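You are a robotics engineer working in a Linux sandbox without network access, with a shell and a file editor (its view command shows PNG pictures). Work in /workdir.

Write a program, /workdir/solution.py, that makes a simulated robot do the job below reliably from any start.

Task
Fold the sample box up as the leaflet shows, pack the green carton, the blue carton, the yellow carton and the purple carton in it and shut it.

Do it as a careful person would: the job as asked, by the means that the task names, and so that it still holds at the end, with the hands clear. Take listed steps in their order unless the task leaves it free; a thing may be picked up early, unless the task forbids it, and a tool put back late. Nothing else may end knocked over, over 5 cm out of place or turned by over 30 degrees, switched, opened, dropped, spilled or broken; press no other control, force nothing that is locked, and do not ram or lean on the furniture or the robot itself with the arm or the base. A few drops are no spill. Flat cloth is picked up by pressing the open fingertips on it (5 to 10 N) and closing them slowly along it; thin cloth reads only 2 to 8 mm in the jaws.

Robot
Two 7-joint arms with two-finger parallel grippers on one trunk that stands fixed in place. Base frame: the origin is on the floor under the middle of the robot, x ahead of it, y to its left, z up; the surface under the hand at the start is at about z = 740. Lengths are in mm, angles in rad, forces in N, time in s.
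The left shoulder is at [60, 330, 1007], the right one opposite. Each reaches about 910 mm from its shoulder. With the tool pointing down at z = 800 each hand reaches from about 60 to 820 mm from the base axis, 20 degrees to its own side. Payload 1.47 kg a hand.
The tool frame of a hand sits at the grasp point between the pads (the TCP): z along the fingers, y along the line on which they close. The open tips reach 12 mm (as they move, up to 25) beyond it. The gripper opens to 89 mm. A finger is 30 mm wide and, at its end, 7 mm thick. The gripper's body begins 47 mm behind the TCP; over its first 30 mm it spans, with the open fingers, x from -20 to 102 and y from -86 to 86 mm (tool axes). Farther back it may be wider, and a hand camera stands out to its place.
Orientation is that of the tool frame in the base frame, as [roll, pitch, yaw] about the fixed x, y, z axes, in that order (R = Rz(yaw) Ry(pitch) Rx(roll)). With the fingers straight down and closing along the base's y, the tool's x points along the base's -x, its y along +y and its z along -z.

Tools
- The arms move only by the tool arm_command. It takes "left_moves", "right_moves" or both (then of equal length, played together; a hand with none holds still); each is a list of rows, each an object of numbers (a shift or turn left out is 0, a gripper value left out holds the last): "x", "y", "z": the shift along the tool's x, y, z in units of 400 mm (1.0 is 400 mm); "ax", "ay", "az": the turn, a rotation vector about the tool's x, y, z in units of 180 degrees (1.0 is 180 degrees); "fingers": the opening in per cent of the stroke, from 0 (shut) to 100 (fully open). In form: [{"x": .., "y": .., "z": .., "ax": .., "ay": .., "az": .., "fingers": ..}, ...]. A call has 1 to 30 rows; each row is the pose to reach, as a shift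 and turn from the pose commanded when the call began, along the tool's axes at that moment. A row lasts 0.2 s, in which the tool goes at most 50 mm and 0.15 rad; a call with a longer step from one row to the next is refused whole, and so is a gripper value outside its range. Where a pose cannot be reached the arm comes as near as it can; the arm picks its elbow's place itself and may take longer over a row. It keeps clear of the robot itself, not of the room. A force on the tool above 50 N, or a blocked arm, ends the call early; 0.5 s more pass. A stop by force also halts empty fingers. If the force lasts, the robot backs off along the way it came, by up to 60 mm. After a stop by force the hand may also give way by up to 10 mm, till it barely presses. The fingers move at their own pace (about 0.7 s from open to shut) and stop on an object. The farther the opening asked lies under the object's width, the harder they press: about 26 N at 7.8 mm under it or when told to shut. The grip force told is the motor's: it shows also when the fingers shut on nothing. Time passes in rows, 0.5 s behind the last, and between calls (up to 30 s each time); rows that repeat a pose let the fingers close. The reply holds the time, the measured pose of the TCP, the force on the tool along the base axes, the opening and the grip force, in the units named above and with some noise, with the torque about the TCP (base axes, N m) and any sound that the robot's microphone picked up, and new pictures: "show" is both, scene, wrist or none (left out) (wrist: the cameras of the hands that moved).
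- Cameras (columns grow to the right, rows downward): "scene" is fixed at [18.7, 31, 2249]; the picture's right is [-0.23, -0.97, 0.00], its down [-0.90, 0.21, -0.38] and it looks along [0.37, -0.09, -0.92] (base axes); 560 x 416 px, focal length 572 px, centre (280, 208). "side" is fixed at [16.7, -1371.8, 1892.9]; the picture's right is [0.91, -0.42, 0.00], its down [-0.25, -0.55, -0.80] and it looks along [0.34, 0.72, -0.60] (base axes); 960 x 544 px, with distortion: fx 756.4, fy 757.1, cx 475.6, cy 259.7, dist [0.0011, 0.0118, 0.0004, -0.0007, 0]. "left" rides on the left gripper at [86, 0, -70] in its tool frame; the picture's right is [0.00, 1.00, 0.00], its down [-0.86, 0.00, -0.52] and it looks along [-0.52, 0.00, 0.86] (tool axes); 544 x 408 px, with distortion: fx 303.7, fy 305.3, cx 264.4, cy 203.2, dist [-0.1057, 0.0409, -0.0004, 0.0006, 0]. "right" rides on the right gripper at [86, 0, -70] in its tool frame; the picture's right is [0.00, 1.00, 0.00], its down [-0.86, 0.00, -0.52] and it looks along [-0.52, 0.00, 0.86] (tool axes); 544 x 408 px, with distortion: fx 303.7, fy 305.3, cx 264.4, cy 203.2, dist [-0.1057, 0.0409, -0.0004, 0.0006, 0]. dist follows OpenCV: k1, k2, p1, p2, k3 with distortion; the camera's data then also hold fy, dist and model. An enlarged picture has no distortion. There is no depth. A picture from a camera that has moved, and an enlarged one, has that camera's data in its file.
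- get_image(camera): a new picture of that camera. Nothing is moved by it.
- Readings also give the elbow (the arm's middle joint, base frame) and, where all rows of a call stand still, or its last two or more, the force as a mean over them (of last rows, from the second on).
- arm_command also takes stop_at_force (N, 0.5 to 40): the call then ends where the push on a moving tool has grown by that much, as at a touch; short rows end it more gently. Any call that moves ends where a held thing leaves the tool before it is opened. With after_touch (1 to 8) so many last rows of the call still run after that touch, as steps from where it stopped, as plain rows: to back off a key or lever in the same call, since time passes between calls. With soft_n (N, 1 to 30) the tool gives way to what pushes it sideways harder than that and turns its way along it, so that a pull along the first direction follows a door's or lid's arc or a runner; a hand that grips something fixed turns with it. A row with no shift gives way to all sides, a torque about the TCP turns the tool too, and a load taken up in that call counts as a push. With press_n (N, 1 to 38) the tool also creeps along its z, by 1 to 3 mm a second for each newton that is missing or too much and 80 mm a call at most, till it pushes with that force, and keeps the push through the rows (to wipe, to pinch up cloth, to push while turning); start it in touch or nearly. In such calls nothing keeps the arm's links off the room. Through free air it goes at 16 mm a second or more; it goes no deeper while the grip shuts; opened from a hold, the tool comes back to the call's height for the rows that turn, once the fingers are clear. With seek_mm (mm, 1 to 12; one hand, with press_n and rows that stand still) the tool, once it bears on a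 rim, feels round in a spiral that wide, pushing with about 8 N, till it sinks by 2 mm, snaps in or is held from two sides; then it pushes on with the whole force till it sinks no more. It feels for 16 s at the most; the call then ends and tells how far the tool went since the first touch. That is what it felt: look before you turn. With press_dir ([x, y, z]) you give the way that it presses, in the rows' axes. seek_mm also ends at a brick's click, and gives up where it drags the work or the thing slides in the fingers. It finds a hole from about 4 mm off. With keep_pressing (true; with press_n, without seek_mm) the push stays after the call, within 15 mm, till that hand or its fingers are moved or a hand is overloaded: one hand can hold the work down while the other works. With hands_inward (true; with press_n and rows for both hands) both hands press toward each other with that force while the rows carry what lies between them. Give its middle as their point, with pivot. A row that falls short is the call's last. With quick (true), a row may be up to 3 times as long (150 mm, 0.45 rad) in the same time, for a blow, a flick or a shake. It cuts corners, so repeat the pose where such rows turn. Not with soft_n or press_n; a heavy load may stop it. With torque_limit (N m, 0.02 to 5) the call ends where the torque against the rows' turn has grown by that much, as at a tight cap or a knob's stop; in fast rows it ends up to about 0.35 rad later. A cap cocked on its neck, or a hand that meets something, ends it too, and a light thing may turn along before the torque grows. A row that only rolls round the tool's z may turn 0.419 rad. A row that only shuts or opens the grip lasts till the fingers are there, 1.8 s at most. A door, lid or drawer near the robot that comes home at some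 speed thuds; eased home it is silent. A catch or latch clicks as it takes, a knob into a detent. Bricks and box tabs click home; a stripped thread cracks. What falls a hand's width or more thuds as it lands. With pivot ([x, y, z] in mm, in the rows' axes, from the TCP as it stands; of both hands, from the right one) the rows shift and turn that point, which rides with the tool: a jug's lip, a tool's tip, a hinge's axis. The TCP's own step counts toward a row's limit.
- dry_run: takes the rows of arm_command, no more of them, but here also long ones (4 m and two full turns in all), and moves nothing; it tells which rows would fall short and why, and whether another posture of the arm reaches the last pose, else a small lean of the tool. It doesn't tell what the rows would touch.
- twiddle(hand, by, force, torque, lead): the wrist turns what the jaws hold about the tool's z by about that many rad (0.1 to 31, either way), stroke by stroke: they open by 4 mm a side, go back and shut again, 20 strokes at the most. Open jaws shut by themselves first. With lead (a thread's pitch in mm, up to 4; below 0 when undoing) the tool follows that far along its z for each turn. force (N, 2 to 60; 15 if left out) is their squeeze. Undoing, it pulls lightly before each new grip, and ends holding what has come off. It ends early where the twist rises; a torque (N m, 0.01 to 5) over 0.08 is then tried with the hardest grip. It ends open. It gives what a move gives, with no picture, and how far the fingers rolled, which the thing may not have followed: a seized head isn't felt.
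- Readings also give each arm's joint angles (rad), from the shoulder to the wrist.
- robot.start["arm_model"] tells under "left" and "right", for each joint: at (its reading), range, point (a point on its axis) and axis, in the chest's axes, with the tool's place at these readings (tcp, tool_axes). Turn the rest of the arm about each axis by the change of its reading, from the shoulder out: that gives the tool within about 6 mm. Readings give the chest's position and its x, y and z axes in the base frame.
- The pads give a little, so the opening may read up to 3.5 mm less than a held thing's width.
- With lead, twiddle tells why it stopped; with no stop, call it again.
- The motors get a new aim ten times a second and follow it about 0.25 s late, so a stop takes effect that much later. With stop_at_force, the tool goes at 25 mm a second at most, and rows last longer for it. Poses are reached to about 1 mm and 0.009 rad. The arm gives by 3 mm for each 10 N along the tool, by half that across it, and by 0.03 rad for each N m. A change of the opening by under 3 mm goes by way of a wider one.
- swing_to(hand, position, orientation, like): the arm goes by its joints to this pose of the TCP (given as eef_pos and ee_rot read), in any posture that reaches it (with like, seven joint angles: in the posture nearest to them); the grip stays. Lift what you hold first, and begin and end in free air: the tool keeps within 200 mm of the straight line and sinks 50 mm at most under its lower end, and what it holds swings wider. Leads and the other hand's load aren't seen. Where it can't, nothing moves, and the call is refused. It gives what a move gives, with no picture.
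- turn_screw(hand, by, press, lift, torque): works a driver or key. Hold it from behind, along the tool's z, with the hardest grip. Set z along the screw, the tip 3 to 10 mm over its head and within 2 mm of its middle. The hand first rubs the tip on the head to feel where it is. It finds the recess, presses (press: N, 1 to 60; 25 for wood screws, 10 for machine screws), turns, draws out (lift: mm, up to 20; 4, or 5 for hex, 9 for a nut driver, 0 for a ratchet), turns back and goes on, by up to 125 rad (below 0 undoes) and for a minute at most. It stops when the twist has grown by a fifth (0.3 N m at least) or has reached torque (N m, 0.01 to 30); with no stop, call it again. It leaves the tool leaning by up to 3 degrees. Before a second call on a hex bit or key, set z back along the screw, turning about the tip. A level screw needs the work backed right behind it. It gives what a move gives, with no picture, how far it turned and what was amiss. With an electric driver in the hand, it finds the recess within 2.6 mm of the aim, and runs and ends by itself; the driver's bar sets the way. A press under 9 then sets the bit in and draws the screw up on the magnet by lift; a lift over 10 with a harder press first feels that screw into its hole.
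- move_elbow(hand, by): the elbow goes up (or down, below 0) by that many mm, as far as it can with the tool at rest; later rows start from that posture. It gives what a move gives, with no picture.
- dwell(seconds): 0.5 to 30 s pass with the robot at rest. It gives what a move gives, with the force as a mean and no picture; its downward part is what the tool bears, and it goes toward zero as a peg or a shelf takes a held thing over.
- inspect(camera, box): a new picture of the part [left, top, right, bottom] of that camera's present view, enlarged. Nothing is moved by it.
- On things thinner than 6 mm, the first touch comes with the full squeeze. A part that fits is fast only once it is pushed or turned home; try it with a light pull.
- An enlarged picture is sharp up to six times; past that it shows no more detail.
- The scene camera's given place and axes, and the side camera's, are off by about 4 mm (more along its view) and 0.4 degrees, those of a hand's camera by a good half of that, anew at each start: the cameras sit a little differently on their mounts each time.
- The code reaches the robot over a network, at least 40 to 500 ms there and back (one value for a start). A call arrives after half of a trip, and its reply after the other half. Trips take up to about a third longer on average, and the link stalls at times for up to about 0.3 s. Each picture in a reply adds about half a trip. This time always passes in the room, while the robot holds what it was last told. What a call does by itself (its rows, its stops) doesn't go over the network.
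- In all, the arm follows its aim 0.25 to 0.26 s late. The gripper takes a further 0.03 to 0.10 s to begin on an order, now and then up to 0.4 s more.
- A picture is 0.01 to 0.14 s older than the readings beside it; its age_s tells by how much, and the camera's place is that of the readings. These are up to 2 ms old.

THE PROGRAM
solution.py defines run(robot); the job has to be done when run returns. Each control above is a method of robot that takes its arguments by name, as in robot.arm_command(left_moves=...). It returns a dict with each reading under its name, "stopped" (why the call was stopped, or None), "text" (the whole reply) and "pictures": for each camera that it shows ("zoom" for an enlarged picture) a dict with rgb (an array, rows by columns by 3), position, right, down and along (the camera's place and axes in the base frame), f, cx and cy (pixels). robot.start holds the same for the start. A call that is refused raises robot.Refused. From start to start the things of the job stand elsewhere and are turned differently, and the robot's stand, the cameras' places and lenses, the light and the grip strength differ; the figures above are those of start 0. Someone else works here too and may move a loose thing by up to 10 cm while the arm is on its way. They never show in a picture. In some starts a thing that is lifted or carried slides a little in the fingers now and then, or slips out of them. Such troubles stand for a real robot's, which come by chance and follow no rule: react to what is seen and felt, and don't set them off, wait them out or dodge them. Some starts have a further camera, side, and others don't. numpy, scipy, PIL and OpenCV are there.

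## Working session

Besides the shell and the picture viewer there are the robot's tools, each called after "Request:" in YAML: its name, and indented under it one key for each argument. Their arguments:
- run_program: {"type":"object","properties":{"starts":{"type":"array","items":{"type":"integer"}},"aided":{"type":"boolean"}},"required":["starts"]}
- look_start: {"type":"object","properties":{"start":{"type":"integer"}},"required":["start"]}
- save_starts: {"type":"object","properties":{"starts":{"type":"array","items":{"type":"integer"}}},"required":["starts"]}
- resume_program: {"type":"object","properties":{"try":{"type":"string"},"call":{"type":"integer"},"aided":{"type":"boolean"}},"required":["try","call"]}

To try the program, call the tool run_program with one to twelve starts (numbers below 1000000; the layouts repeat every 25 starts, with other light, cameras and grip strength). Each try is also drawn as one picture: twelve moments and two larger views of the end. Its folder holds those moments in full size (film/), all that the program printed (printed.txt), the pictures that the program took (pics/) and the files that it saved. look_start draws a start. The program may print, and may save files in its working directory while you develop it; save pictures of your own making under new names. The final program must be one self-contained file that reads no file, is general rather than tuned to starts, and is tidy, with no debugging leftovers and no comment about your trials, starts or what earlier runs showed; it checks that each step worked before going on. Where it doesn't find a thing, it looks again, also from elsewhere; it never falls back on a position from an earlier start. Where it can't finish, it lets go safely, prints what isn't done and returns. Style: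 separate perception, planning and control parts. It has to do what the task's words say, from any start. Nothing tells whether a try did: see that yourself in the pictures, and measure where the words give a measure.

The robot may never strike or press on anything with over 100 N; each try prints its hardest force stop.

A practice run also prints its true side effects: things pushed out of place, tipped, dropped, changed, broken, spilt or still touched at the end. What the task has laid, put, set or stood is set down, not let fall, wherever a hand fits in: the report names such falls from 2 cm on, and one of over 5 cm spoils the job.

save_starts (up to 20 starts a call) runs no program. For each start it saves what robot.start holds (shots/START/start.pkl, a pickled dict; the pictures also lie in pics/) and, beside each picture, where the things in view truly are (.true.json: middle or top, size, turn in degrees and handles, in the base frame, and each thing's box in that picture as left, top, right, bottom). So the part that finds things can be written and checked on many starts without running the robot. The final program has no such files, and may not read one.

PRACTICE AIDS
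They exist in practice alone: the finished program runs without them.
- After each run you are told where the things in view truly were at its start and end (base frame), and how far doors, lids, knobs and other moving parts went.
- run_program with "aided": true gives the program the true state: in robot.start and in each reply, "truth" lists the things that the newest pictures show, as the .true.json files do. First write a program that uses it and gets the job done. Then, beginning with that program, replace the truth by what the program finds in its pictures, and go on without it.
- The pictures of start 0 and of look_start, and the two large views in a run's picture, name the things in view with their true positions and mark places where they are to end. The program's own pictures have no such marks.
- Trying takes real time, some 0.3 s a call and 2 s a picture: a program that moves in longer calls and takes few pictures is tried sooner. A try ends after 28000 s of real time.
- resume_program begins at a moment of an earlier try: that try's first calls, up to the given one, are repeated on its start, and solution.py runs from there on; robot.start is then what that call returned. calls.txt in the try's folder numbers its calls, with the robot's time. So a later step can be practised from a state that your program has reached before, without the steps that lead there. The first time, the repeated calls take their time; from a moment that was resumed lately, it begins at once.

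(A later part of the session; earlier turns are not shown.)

```bash
cd /workdir; sed -n 1,620p solution.py
```

```text
import contextlib
import itertools
import math
import re
from functools import partial

import cv2
import numpy as np
from scipy.optimize import least_squares
from scipy.spatial.transform import Rotation

# =============================================================================
# Geometry
# =============================================================================

TABLE_Z = 740.0
STROKE = 88.9
FINGER_WIDTH = 30.0
HANDS = ("left", "right")
SIGN = {"left": -1, "right": 1}
OTHER = {"left": "right", "right": "left"}
X, Y, Z = np.eye(3)


class Trouble(Exception):
    """A step did not work and could not be put right."""


class Setback(Trouble):
    """A step was cut short and may be begun again."""


def vec(*v):
    return np.array(v, float).ravel()


def unit(v):
    v = np.asarray(v, float)
    return v / np.linalg.norm(v)


def sind(a):
    return math.sin(math.radians(a))


def cosd(a):
    return math.cos(math.radians(a))


def wrap(a, period=360.0):
    return (a + period / 2) % period - period / 2


def rot(axis, degrees):
    return Rotation.from_rotvec(unit(axis) * math.radians(degrees)).as_matrix()


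def rot_z(degrees):
    c, s = cosd(degrees), sind(degrees)
    return np.array([[c, -s, 0], [s, c, 0], [0, 0, 1.0]])


def tool_axes(fingers, camera):
    """Tool orientation from the way the fingers point and the side the camera is on."""
    z = unit(fingers)
    x = unit(vec(camera) - z * (vec(camera) @ z))
    return np.column_stack([x, np.cross(z, x), z])


def leaning(way, degrees, camera):
    """Fingers down, the wrist leaning that way."""
    return tool_axes(-unit(way) * sind(degrees) - Z * cosd(degrees), camera)


def azimuth(v):
    return math.degrees(math.atan2(v[1], v[0]))


def cuboid(low, high):
    return np.array(list(itertools.product(*zip(low, high))), float)


def tip_reach(width):
    """How far the fingertips stand beyond the TCP at this opening."""
    return math.sqrt(55.0 ** 2 - (width / 2 - 9.0) ** 2) - 30.0


class Pose:
    """A TCP pose in the base frame, with an opening in mm (None keeps the last)."""

    def __init__(self, p, R, width=None):
        self.p, self.R, self.width = vec(p), R, width

    def shifted(self, *d):
        return Pose(self.p + vec(*d), self.R, self.width)

    def at_least(self, height):
        """The same pose, raised if need be till the fingertips are this high over the table."""
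        return self.shifted(0, 0, max(0.0, TABLE_Z + height + tip_reach(0) - self.p[2]))

    def opened(self, width):
        return Pose(self.p, self.R, width)


class Frame:
    """An upright frame on the table top."""

    def __init__(self, x, y, yaw):
        self.x, self.y, self.yaw = float(x), float(y), float(yaw)
        self.origin, self.R = vec(x, y, TABLE_Z), rot_z(yaw)

    def to_base(self, points):
        return np.asarray(points, float) @ self.R.T + self.origin

    def from_base(self, points):
        return (np.asarray(points, float) - self.origin) @ self.R

    def moved(self, dx, dy, turn):
        return Frame(self.x + dx, self.y + dy, self.yaw + turn)

    def tip(self, point, axes, width, pad=None, corner=None):
        """The pose that puts the middle between the fingertips at a point of this frame. With pad it
        is the finger that lies in that direction, with corner the tip's corner in that direction."""
        p = vec(point) - axes[:, 2] * tip_reach(width)
        if pad is not None:
            p -= axes[:, 1] * np.sign(axes[:, 1] @ vec(pad)) * width / 2
        if corner is not None:
            p -= axes[:, 0] * np.sign(axes[:, 0] @ vec(corner)) * FINGER_WIDTH / 2
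        return Pose(self.to_base(p), self.R @ axes, width)

# =============================================================================
# The box and the cartons
# =============================================================================
# Box frame: origin under the middle of the floor, X to the right, Y toward the lid, Z up.

CARD = 3.0
MIDDLE = vec(0, 47, 0)
CARTON = vec(40, 70, 21)


def both_halves(points):
    return points + [(-x, y) for x, y in points[::-1]]


def panel_table():
    """name: (parent, point on the hinge, way from the hinge to the free edge, outline when flat)"""
    panels = {
        "floor": (None, (0, 0, 0), (0, 1, 0), both_halves([(106.5, -59), (106.5, 59)])),
        "front": ("floor", (0, -59, 1.5), (0, -1, 0), both_halves([(108.1, -94), (108.1, -59)])),
        "top": ("front", (0, -94, 1.5), (0, -1, 0), both_halves([(103.6, -100.8), (103.6, -94)])),
        "inner": ("top", (0, -100.8, 1.5), (0, -1, 0), both_halves([(100.7, -133.7), (103.4, -100.8)])),
        "back": ("floor", (0, 59, 1.5), (0, 1, 0), both_halves([(106.5, 59), (106.5, 94.1)])),
        "lid": ("back", (0, 94.1, 1.5), (0, 1, 0), both_halves([(103, 94.1), (103, 202.1)])),
        "flap": ("lid", (0, 202.1, 1.5), (0, 1, 0), both_halves([(97.5, 202.1), (85.3, 229.2)])),
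    }
    for hand, s in SIGN.items():
        half = {
            "side": ("floor", (106.5, 0, 1.5), (1, 0, 0), [(106.5, -56), (141.6, -56), (141.6, 56), (106.5, 56)]),
            "back ear": (hand + " side", (0, 55.6, 1.5), (0, 1, 0),
                         [(110.2, 55.6), (139.6, 55.6), (139.6, 78.6), (129.5, 98.5), (110.2, 98.5)]),
            "front ear": (hand + " side", (0, -55.6, 1.5), (0, -1, 0),
                          [(110.2, -55.6), (139.6, -55.6), (139.6, -79.6), (129.5, -100), (110.2, -100)]),
            "tab": ("inner", (0, -133.7, 1.5), (0, -1, 0),
                    [(40.9, -133.6), (76.4, -133.6), (73.8, -136.7), (43.6, -136.7)]),
            "wing": ("lid", (102, 0, 1.5), (1, 0, 0),
                     [(102, 101), (107.2, 102), (111.3, 104.5), (118.2, 111.3), (123.7, 120), (129, 130.3),
                      (129, 185.6), (102, 196.3)]),
        }
        for name, (parent, hinge, out, outline) in half.items():
            panels[f"{hand} {name}"] = (parent, vec(hinge) * (s, 1, 1), vec(out) * (s, 1, 1),
                                        [(s * x, y) for x, y in outline])
    return panels


PANELS = panel_table()


def slab(outline, height):
    return np.array([(x, y, z) for z in (0.0, height) for x, y in outline])


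def box_solids(frame, folds):
    """The corners of every panel in the base frame, for these fold angles in degrees."""
    placed = {None: (frame.R, frame.origin)}
    solids = {}
    for name, (parent, hinge, out, outline) in PANELS.items():
        R, p = placed[parent]
        if folds.get(name):
            turn = rot(np.cross(out, (0, 0, 1)), folds[name])
            R, p = R @ turn, p + R @ (vec(hinge) - turn @ vec(hinge))
        placed[name] = R, p
        solids[name] = slab(outline, CARD) @ R.T + p
    return solids


def carton_solid(frame, size=CARTON):
    w, l, h = size / (2, 2, 1)
    return frame.to_base(slab([(-w, -l), (w, -l), (w, l), (-w, l)], h))


# =============================================================================
# Perception
# =============================================================================
# Colours are log(R/G) and log(B/G), taken against the bench mat in the same picture.

CARD_TINT = vec(0.19, -0.32)
CARTON_TINTS = {"green": vec(-0.25, -0.6), "blue": vec(-0.31, 0.29),
                "yellow": vec(0.13, -0.65), "purple": vec(0.33, 0.4)}


def ramp(values, low, high):
    return np.clip((values - low) / (high - low), 0, 1).astype(np.float32)


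def grid(xs, ys, z=TABLE_Z):
    x, y = np.meshgrid(xs, ys, indexing="ij")
    return np.stack([x, y, np.full(x.shape, z)], -1)


def sample(image, uv):
    uv = uv.astype(np.float32)
    return cv2.remap(image, uv[..., 0], uv[..., 1], cv2.INTER_LINEAR)


class View:
    """One undistorted picture, the place of its camera, and what its pixels look like.
    The solids in hidden are parts of the robot; what they cover is left out."""

    MARGIN = 24

    def __init__(self, camera, picture, mount, hidden):
        self.camera, self.mount = camera, mount
        self.position = vec(picture["position"])
        self.axes = np.column_stack([picture[k] for k in ("right", "down", "along")])
        self.focal = vec(picture["f"], picture.get("fy", picture["f"]))
        self.centre = vec(picture["cx"], picture["cy"]) + self.MARGIN
        self.shape = tuple(n + 2 * self.MARGIN for n in picture["rgb"].shape[:2])
        rgb = self._undistorted(picture)
        logs, burnt = np.log(rgb + 12), ramp(rgb[..., 1:].min(2), 244, 252)
        colour = np.dstack([logs[..., 0] - logs[..., 1], logs[..., 2] - logs[..., 1], logs.max(2)])
        colour -= self._mat_colour(colour)
        self.tint, self.light = colour[..., :2], colour[..., 2] + burnt * np.maximum(0.4 - colour[..., 2], 0)
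        ahead = [s for s in hidden if ((s - self.position) @ self.axes[:, 2]).min() > 10]
        free = 1 - cv2.dilate(self.silhouette(ahead), np.ones((11, 11), np.uint8))
        self.clear = ramp(self.light, -1.3, -1.0) * free
        self.warmth = (self.tint @ CARD_TINT / (CARD_TINT @ CARD_TINT)).astype(np.float32) * self.clear
        aside = self.tint @ unit((CARD_TINT[1], -CARD_TINT[0]))
        plain = ramp(np.abs(aside), 0.2, 0.12) * self.clear * (1 - burnt)
        self.card = ramp(self.warmth, 0.45, 0.7) * plain
        self.mat = ramp(np.abs(self.warmth), 0.32, 0.2) * plain * ramp(self.light, 0.35, 0.25)
        unlike = np.maximum(np.linalg.norm(self.tint, axis=2) - 0.06, self.light - 0.1)
        self.thing = 4 * ramp(unlike, 0, 1) * ramp(self.light, -2.0, -1.6) * free

    def _undistorted(self, picture):
        lenses = [np.array([[self.focal[0], 0, c[0]], [0, self.focal[1], c[1]], [0, 0, 1]])
                  for c in (self.centre - self.MARGIN, self.centre)]
        maps = cv2.initUndistortRectifyMap(lenses[0], vec(picture.get("dist", np.zeros(5))), None, lenses[1],
                                           self.shape[::-1], cv2.CV_32FC1)
        return cv2.remap(picture["rgb"].astype(np.float32), *maps, cv2.INTER_LINEAR)

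    def _mat_colour(self, colour):
        """The commonest cool colour on the bench in front of the robot."""
        seen = sample(colour, self.pixels(grid(np.arange(400, 700, 6), np.arange(-360, 340, 6)))).reshape(-1, 3)
        for pixels in (seen, colour[::4, ::4].reshape(-1, 3)):
            coolness = np.where(pixels[:, 2] > 4.3, pixels[:, 1] - pixels[:, 0], -1)
            if (coolness > -0.05).sum() > 100:
                return np.median(pixels[coolness > min(np.median(coolness[coolness > -0.05]) - 0.1, -0.05)], axis=0)
        return np.zeros(3, np.float32)

    def coloured(self, name):
        """How much each pixel looks like the print on this carton."""
        tint = CARTON_TINTS[name]
        along, aside = (self.tint @ v / (tint @ tint) for v in (tint, vec(tint[1], -tint[0])))
        slack = 0.16 if name == "yellow" else 0.35
        return ramp(along, 0.55, 0.75) * ramp(np.abs(aside) / np.maximum(along, 0.1), slack + 0.1, slack) * self.clear

    def like_carton(self, name, known):
        """How much each pixel speaks for this carton, print or label, and not for something else.
        The known solids are other cartons; what shows there doesn't count."""
        own, others = self.coloured(name), sum(self.coloured(other) for other in CARTON_TINTS if other != name)
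        label = np.minimum(self.thing, 1) * (1 - self.card) * (1 - self.silhouette(known))
        evidence = np.maximum(own, label) - self.mat - 0.5 * self.card * (1 - own) - 2 * others
        return cv2.morphologyEx(evidence.astype(np.float32), cv2.MORPH_CLOSE, np.ones((9, 9), np.uint8))

    def pixels(self, points, mount=None):
        """Where points of the base frame show. A mount is the camera's error: a shift and a turn."""
        mount = self.mount if mount is None else mount
        local = ((points - self.position) @ self.axes - mount[:3]) @ Rotation.from_rotvec(mount[3:]).as_matrix()
        return self.centre + self.focal * local[..., :2] / np.maximum(local[..., 2:], 1.0)

    def silhouette(self, solids):
        mask = np.zeros(self.shape, np.uint8)
        for solid in solids:
            hull = cv2.convexHull(np.clip(self.pixels(solid), -2000, 2000).astype(np.float32))
            cv2.fillConvexPoly(mask, np.round(hull * 16).astype(np.int32), 1, shift=4)
        return mask


class Contour:
    """Points on the silhouette of some solids, each matched to an edge against the mat."""

    def __init__(self, view, solids, shown, inside, reach):
        self.view, mask, first, found = view, view.silhouette(solids), 0, []
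        for solid, used in zip(solids, shown):
            uv = view.pixels(solid)
            hull = cv2.convexHull(uv.astype(np.float32), returnPoints=False).ravel() if used else []
            for i, j in zip(hull, np.roll(hull, -1)):
                way = uv[j] - uv[i]
                count = min(int(np.linalg.norm(way) / 4), 150)
                for t in (np.arange(count) + 0.5) / count if count else ():
                    found.append((first + i, first + j, t, *unit((way[1], -way[0]))))
            first += len(solid)
        found = np.array(found + [(0, 0, 0, 0, 0)])
        self.ends, self.share, self.normal = found[:, :2].astype(int), found[:, 2:3], found[:, 3:]
        self.edge = view.pixels(self.points(np.vstack(solids)))
        outside = self.edge[:, None] + self.normal[:, None] * vec(2.5, 5)[:, None]
        self._keep(~sample(mask, outside).any(1) & (sample(view.clear, outside) > 0.5).all(1))
        self.expected = len(self.edge)
        if self.expected:
            self._match(inside, reach)

    def _keep(self, kept):
        self.ends, self.share, self.normal, self.edge = (a[kept] for a in
                                                         (self.ends, self.share, self.normal, self.edge))

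    def _match(self, inside, reach):
        offsets = np.arange(-reach - 4, reach + 4.1, 0.5)
        line = self.edge[:, None] + self.normal[:, None] * offsets[:, None]
        profile, mat = sample(inside, line), sample(self.view.mat, line)
        level, mat = cv2.blur(profile, (3, 1)), cv2.blur(mat, (3, 1))
        steps = (np.minimum(level[:, :-12], 1) - level[:, 12:]) * (mat[:, 12:] > 0.6)
        sharpness = profile[:, 4:-8] - profile[:, 8:-4]
        best = np.argmax((steps > 0.55) * (sharpness + 1 - np.abs(offsets[6:-6]) / (2 * reach + 8)), axis=1)
        rows = np.arange(len(best))
        high, low = level[rows, best], level[rows, best + 12]
        window = profile[rows[:, None], best[:, None] + np.arange(2, 11)]
        filled = np.clip((window - low[:, None]) / np.maximum(high - low, 0.1)[:, None], -0.1, 1.1)
        self.edge = self.edge + self.normal * (offsets[best + 2] - 0.25 + 0.5 * filled.sum(1))[:, None]
        self._keep(steps[rows, best] > 0.55)

    def points(self, corners):
        return corners[self.ends[:, 0]] * (1 - self.share) + corners[self.ends[:, 1]] * self.share

    def misses(self, corners, mount=None):
        """How far, in pixels, each point lies outside its edge."""
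        return ((self.view.pixels(self.points(corners), mount) - self.edge) * self.normal).sum(1)


class OutlineFit:
    """Fits shape(values), a list of solids, to the pictures; spreads say how far from 0 each value
    is likely to be. mounts(values, view) may also vary the cameras. support counts the contour
    points that agree in the end, share is their part of all that should show."""

    def __init__(self, views, insides, shape, spreads, shown=None, reaches=(14, 6, 3), mounts=None):
        self.shape, self.spreads, self.mounts = shape, spreads, mounts
        self.values = np.zeros(len(spreads))
        for reach in reaches:
            solids = shape(self.values)
            for view in views if mounts else ():
                view.mount = mounts(self.values, view)
            self.contours = [Contour(view, solids, shown or [True] * len(solids), inside, reach)
                             for view, inside in zip(views, insides)]
            result = least_squares(self._cost, self.values, x_scale=spreads, max_nfev=12,
                                   args=(max(0.6, reach / 4),))
            self.values = result.x
        self.doubt = np.sqrt(np.diag(np.linalg.inv(result.jac.T @ result.jac)))
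        self.support = int((np.abs(self._misses(self.values)) < 1.5).sum())
        self.share = self.support / max(1, sum(c.expected for c in self.contours))

    def _misses(self, values):
        corners = np.vstack(self.shape(values))
        return np.concatenate([c.misses(corners, self.mounts and self.mounts(values, c.view))
                               for c in self.contours])

    def _cost(self, values, scale):
        m = self._misses(values)
        return np.r_[np.sign(m) * scale * np.sqrt(np.log1p((m / scale) ** 2)), values / self.spreads]


class Plan:
    """A map of a part of the bench, seen from above."""

    def __init__(self, low, high, cell, z=TABLE_Z):
        self.xs, self.ys = (np.arange(a, b, cell) for a, b in zip(low, high))
        self.cell, self.points = cell, grid(self.xs, self.ys, z)

    def gather(self, views, images):
        """What the images show at each cell, as a mean over the views that see it."""
        places = [view.pixels(self.points) for view in views]
        clear = np.array([sample(view.clear, uv) for view, uv in zip(views, places)]) > 0.9
        total = (np.array([sample(image, uv) for image, uv in zip(images, places)]) * clear).sum(0)
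        return (total / np.maximum(clear.sum(0), 1)).astype(np.float32)

    def cells(self, points):
        """Column and row of the cell under each point."""
        return (np.asarray(points)[..., 1::-1] - (self.ys[0], self.xs[0])) / self.cell

    def footprint(self, solids):
        mask = np.zeros(self.points.shape[:2], np.uint8)
        for solid in solids:
            cv2.fillConvexPoly(mask, cv2.convexHull(np.round(16 * self.cells(solid)).astype(np.int32)), 1, shift=4)
        return mask

    def grown(self, mask, margin):
        size = 2 * round(margin / self.cell) + 1
        return cv2.dilate(mask, cv2.getStructuringElement(cv2.MORPH_ELLIPSE, (size, size)))

    def search(self, evidence, solids_at, yaws):
        """The frame at which the footprint of solids_at(frame) covers most evidence, and its mean."""
        half = math.ceil(np.linalg.norm(np.vstack(solids_at(Frame(0, 0, 0)))[:, :2], axis=1).max() / self.cell)
        around = Plan([-half * self.cell] * 2, [(half + 0.5) * self.cell] * 2, self.cell)
        padded = cv2.copyMakeBorder(evidence, half, half, half, half, cv2.BORDER_CONSTANT)
        best = (-np.inf, None)
        for yaw in yaws:
            stamp = around.footprint(solids_at(Frame(0, 0, yaw))).astype(np.float32)
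            _, score, _, (j, i) = cv2.minMaxLoc(cv2.matchTemplate(padded, stamp / stamp.sum(), cv2.TM_CCORR))
            if score > best[0]:
                best = score, Frame(self.xs[i], self.ys[j], yaw)
        return best[::-1]


class Bench:
    """The mat, bounded by its light border; where it is bare, and where the leaflet stands."""

    def __init__(self, views):
        self.plan = plan = Plan((160, -700), (1000, 700), 2.0)
        looks = np.dstack([plan.gather(views, [getattr(view, k) for view in views]) for k in ("light", "warmth")])
        self.front = self._front_edge(plan.xs, *np.median(looks[:, np.abs(plan.ys) < 320], axis=1).T)
        across = np.median(looks[(plan.xs > self.front + 30) & (plan.xs < self.front + 380)], axis=0)
        self.left, self.right = (s * self._side_edge(s * plan.ys[::s], *across[::s].T) for s in (1, -1))
        self.mat = cv2.blur(plan.gather(views, [view.mat for view in views]), (3, 3)) > 0.4
        self.account_for([])

    def account_for(self, solids):
        """What isn't mat or one of these loose things is taken to stand there for good."""
        x, y = self.plan.points[..., 0], self.plan.points[..., 1]
        inset = np.minimum.reduce([x - self.front, y - self.right, self.left - y])
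        taken = (inset > 16) & ~self.mat & (self.plan.grown(self.plan.footprint(solids), 14) == 0)
        taken = cv2.morphologyEx(taken.astype(np.uint8), cv2.MORPH_CLOSE, np.ones((3, 3), np.uint8))
        self.bare = (inset > 6) & (cv2.morphologyEx(taken, cv2.MORPH_OPEN, np.ones((4, 4), np.uint8)) == 0)
        self.tall = cv2.morphologyEx(taken, cv2.MORPH_OPEN, np.ones((25, 55), np.uint8))
        self.back = x[(self.tall > 0) & (np.abs(y) < 200) & (x > self.front + 250)].min(initial=x.max())

    @staticmethod
    def _front_edge(xs, light, warmth):
        """The near side of the light line that has the mat behind it."""
        ridge = np.convolve(light, np.ones(3) / 3, "same") - np.maximum(np.roll(light, 6), np.roll(light, -6))
        ridge[(xs > 520) | (np.abs(np.roll(warmth, -7)) > 0.13) | (light == 0)] = 0
        if ridge.max() < 0.04:
            raise Setback("the front edge of the bench was not found")
        near = (np.abs(xs - xs[ridge.argmax()]) < 7) * np.maximum(ridge, 0)
        return float(xs @ near / near.sum()) - 6

    @staticmethod
    def _side_edge(ys, light, warmth):
        """The outermost step from the mat to slightly warmer ground; ys grow outward."""
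        warmth = np.convolve(warmth, np.ones(5) / 5, "same")
        inside, outside = np.abs(np.roll(warmth, 6)), np.roll(warmth, -6)
        step = np.minimum(outside - inside, 0.25)
        step[(ys < 250) | (ys > 620) | (inside > 0.13) | (outside > 0.55) | (np.roll(light, 8) == 0)] = 0
        if step.max() < 0.08:
            raise Setback("a side of the bench was not found")
        found = ys[step > 0.6 * step.max()]
        return float(found[found > found[-1] - 30].mean()) + 2

    def is_tall(self, points):
        return bool(sample(self.tall, self.plan.cells(points)[None]).any())


class BoxSighting:
    """The box's frame and folds as fitted to some pictures. loose gives the folds that may differ,
    and by about how much; parts names the panels to go by."""

    def __init__(self, views, frame, folds, loose, parts=PANELS):
        def state(v):
            return frame.moved(*v[:3]), {**folds, **{n: folds.get(n, 0) + d for n, d in zip(loose, v[3:])}}

        self.fit = OutlineFit(views, [view.warmth for view in views], lambda v: list(box_solids(*state(v)).values()),
                              vec(15, 15, 5, *loose.values()), [n in parts for n in PANELS])
        self.frame, self.folds = state(self.fit.values)
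        solids = [s for n, s in box_solids(self.frame, self.folds).items() if n in parts]
        masks = [view.silhouette(solids) > 0 for view in views]
        card, mat = (sum(getattr(view, k)[mask].sum() for view, mask in zip(views, masks)) for k in ("card", "mat"))
        self.stray = mat / (card + mat + 1)
        self.sure = self.fit.support > 30 and self.fit.share > 0.45 and self.fit.doubt[:2].max() < 1.5


def box_shows(view, frame, folds, cartons):
    """Whether card, and next to no mat, shows where the box should be. A rough test that works close up."""
    mask = view.silhouette(box_solids(frame, folds).values()) > view.silhouette(cartons)
    return view.mat[mask].sum() < 0.12 * view.card[mask].sum()


def search_box(views, folds, yaws):
    plan = Plan((200, -520), (880, 520), 4.0)
    evidence = plan.gather(views, [view.card - view.mat for view in views])
    frame, score = plan.search(evidence, lambda f: list(box_solids(f, folds).values()), yaws)
    return frame if score > 0.4 else None


def likeliest_folds(views, frame, options):
    """Of several states of the box, the one whose silhouette covers most card and least mat.
    Of states that the pictures can't tell apart, the earliest is taken."""
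    solids = [box_solids(frame, folds).values() for folds in options]
    scores = np.array([sum((view.card - view.mat)[view.silhouette(s) > 0].sum() for view in views) for s in solids])
    return options[int(np.argmax(scores > scores.max() - 25))]


def calibrate_cameras(views, frame):
    """Each hand camera's mounting error, from pictures of the flat blank taken from several sides."""
    fit = OutlineFit(views, [view.warmth for view in views], lambda v: list(box_solids(frame.moved(*v[:3]), {}).values()),
                     vec(10, 10, 3, *[2, 2, 3, 0.005, 0.005, 0.005] * 2), reaches=(10, 4, 3),
                     mounts=lambda v, view: v[3:9] if view.camera == "left" else v[9:])
    return {"left": fit.values[3:9], "right": fit.values[9:]} if fit.share > 0.6 else None


def fit_carton(views, frame):
    """The frame of a carton that lies near this one, or None if its outline isn't there."""
    fit = OutlineFit(views, [view.thing for view in views], lambda v: [carton_solid(frame.moved(*v))],
                     vec(5, 5, 8), reaches=(10, 4, 2))
    return frame.moved(*fit.values) if fit.share > 0.5 and fit.doubt[:2].max() < 1.5 else None


def spot_carton(views, name, bench):
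    """About where a carton's print shows on the bench, or None."""
    plan = Plan((bench.front - 20, bench.right - 70), (bench.front + 540, bench.left + 20), 3.0, TABLE_Z + 14)
    colour = plan.gather(views, [view.coloured(name) for view in views])
    colour[sample(bench.tall, bench.plan.cells(plan.points)) > 0] = 0
    _, amount, _, (j, i) = cv2.minMaxLoc(cv2.GaussianBlur(colour, (0, 0), 7))
    return plan.points[i, j] if amount > 0.04 else None


def find_carton(views, name, bench, known):
    """The frame of a carton that lies flat, its Y along the long side, or None."""
    near = spot_carton(views, name, bench)
    if near is None:
        return None
    plan = Plan(near[:2] - 75, near[:2] + 75, 1.5, TABLE_Z + 12)
    frame, score = plan.search(plan.gather(views, [view.like_carton(name, known) for view in views]),
                               lambda f: [carton_solid(f)], range(0, 180, 4))
    return (score > 0.1 and fit_carton(views, frame)) or (frame if score > 0.4 else None)


def find_tipped_carton(views, name, bench, known, box):
    """For a carton that leans on a side wall or stands on end by it: X and Y of its upper part in the
    box frame, and whether its foot is inside the box. None for any other."""
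    def covered(body):
        return sum(e[view.silhouette([box.to_base(body)]) > 0].sum() for view, e in zip(views, evidence))

    near = spot_carton(views, name, bench)
    if near is None or (np.abs(box.from_base(near))[:2] > (210, 80)).any():
        return None
    lattice = np.array(list(itertools.product(*(np.linspace(-0.5, 0.5, n) for n in (4, 7, 3))))) * CARTON
    places = grid(*(np.arange(c - 52, c + 53, 4) for c in box.from_base(near)[:2]), 1.5).reshape(-1, 1, 3)
    evidence, options = [view.like_carton(name, known) for view in views], []
    for tilt, turn in [(0, a) for a in range(0, 180, 15)] + [(a, 90) for a in (-55, -42, 42, 55, 90)]:
        body = lattice @ (rot(Y, tilt) @ rot_z(turn)).T
        bodies = places + body - Z * body[:, 2].min()
        points = box.to_base(bodies)
        scores = np.mean([sample(e, view.pixels(points)).mean(1) for view, e in zip(views, evidence)], axis=0)
        options += [(covered(bodies[i]), tilt, bodies[i]) for i in np.argsort(scores)[-8:] if scores[i] > 0.15]
    _, tilt, body = max(options, key=lambda option: option[0] * (0.93 if option[1] else 1), default=(0, 0, None))
    return (*body[body[:, 2] > 44].mean(0)[:2], abs(body[:, 0].mean()) < 106.5) if tilt else None


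def carton_shows(view, name, frame):
    """Whether little card, mat or other print shows where this carton's top should be."""
    mask = view.silhouette([carton_solid(frame)[4:]]) > 0
    foreign = view.card * (1 - view.coloured(name)) + view.mat \
        + 2 * sum(view.coloured(other) for other in CARTON_TINTS if other != name)
    return foreign[mask].sum() < 0.55 * view.clear[mask].sum()

# =============================================================================
# Planning
# =============================================================================

SHOULDERS = {hand: vec(60, -330 * s, 1007) for hand, s in SIGN.items()}
CAMERA = vec(86, 0, -70)
WRIST = 247.0
ROBOT_PLATE_X = 165.0
BLANK_RADIUS = 222.0
CARRY_HEIGHT = 45.0
SLOTS = {"green": (-47, 27), "blue": (-47, -19), "yellow": (47, 27), "purple": (47, -19)}
FLAT_EDGES = [((-141.6, 30), (141.6, 30)), ((0, -133.7), (0, 229.2)), ((-141.6, -35), (141.6, -35)),
              ((-129, 158), (129, 158)), ((-59, -136.7), (-59, 229.2)), ((59, -136.7), (59, 229.2))]
WALL_EDGES = [((-108, 10), (108, 10))]


def wrist_offset(hand, pose):
    return pose.p - WRIST * pose.R[:, 2] - SHOULDERS[hand]


def heading(hand, pose):
    """How far the camera is turned from pointing away from the shoulder; the wrist ends near 175."""
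    return wrap(azimuth(pose.R[:, 0]) - azimuth(wrist_offset(hand, pose)))


def reaches(hand, pose):
    return np.linalg.norm(wrist_offset(hand, pose)) < 703 and abs(heading(hand, pose)) < 150


def gaze(target, distance, tilt, roll=0.0, turn=0.0, width=STROKE):
    """A pose that looks at a point, the fingers tilted forward, rolled to the left and turned."""
    axes = rot_z(turn) @ rot(X, roll) @ leaning(-X, tilt, X)
    return Pose(vec(target) - axes @ (distance * vec(-sind(22), 0, cosd(22)) + CAMERA), axes, width)


def rest_pose(hand):
    return Pose((490, -330 * SIGN[hand], TABLE_Z + 200), leaning(X, 20, X), STROKE)


def work_frame(bench):
    """Where the box is folded: lid away from the robot, the front edge just over the bench's."""
    return Frame(bench.front + np.interp(bench.front, (250, 400), (121, 85)), -20, -90)


def centred(middle, yaw):
    return Frame(*(middle[:2] - (rot_z(yaw) @ MIDDLE)[:2]), yaw)
```

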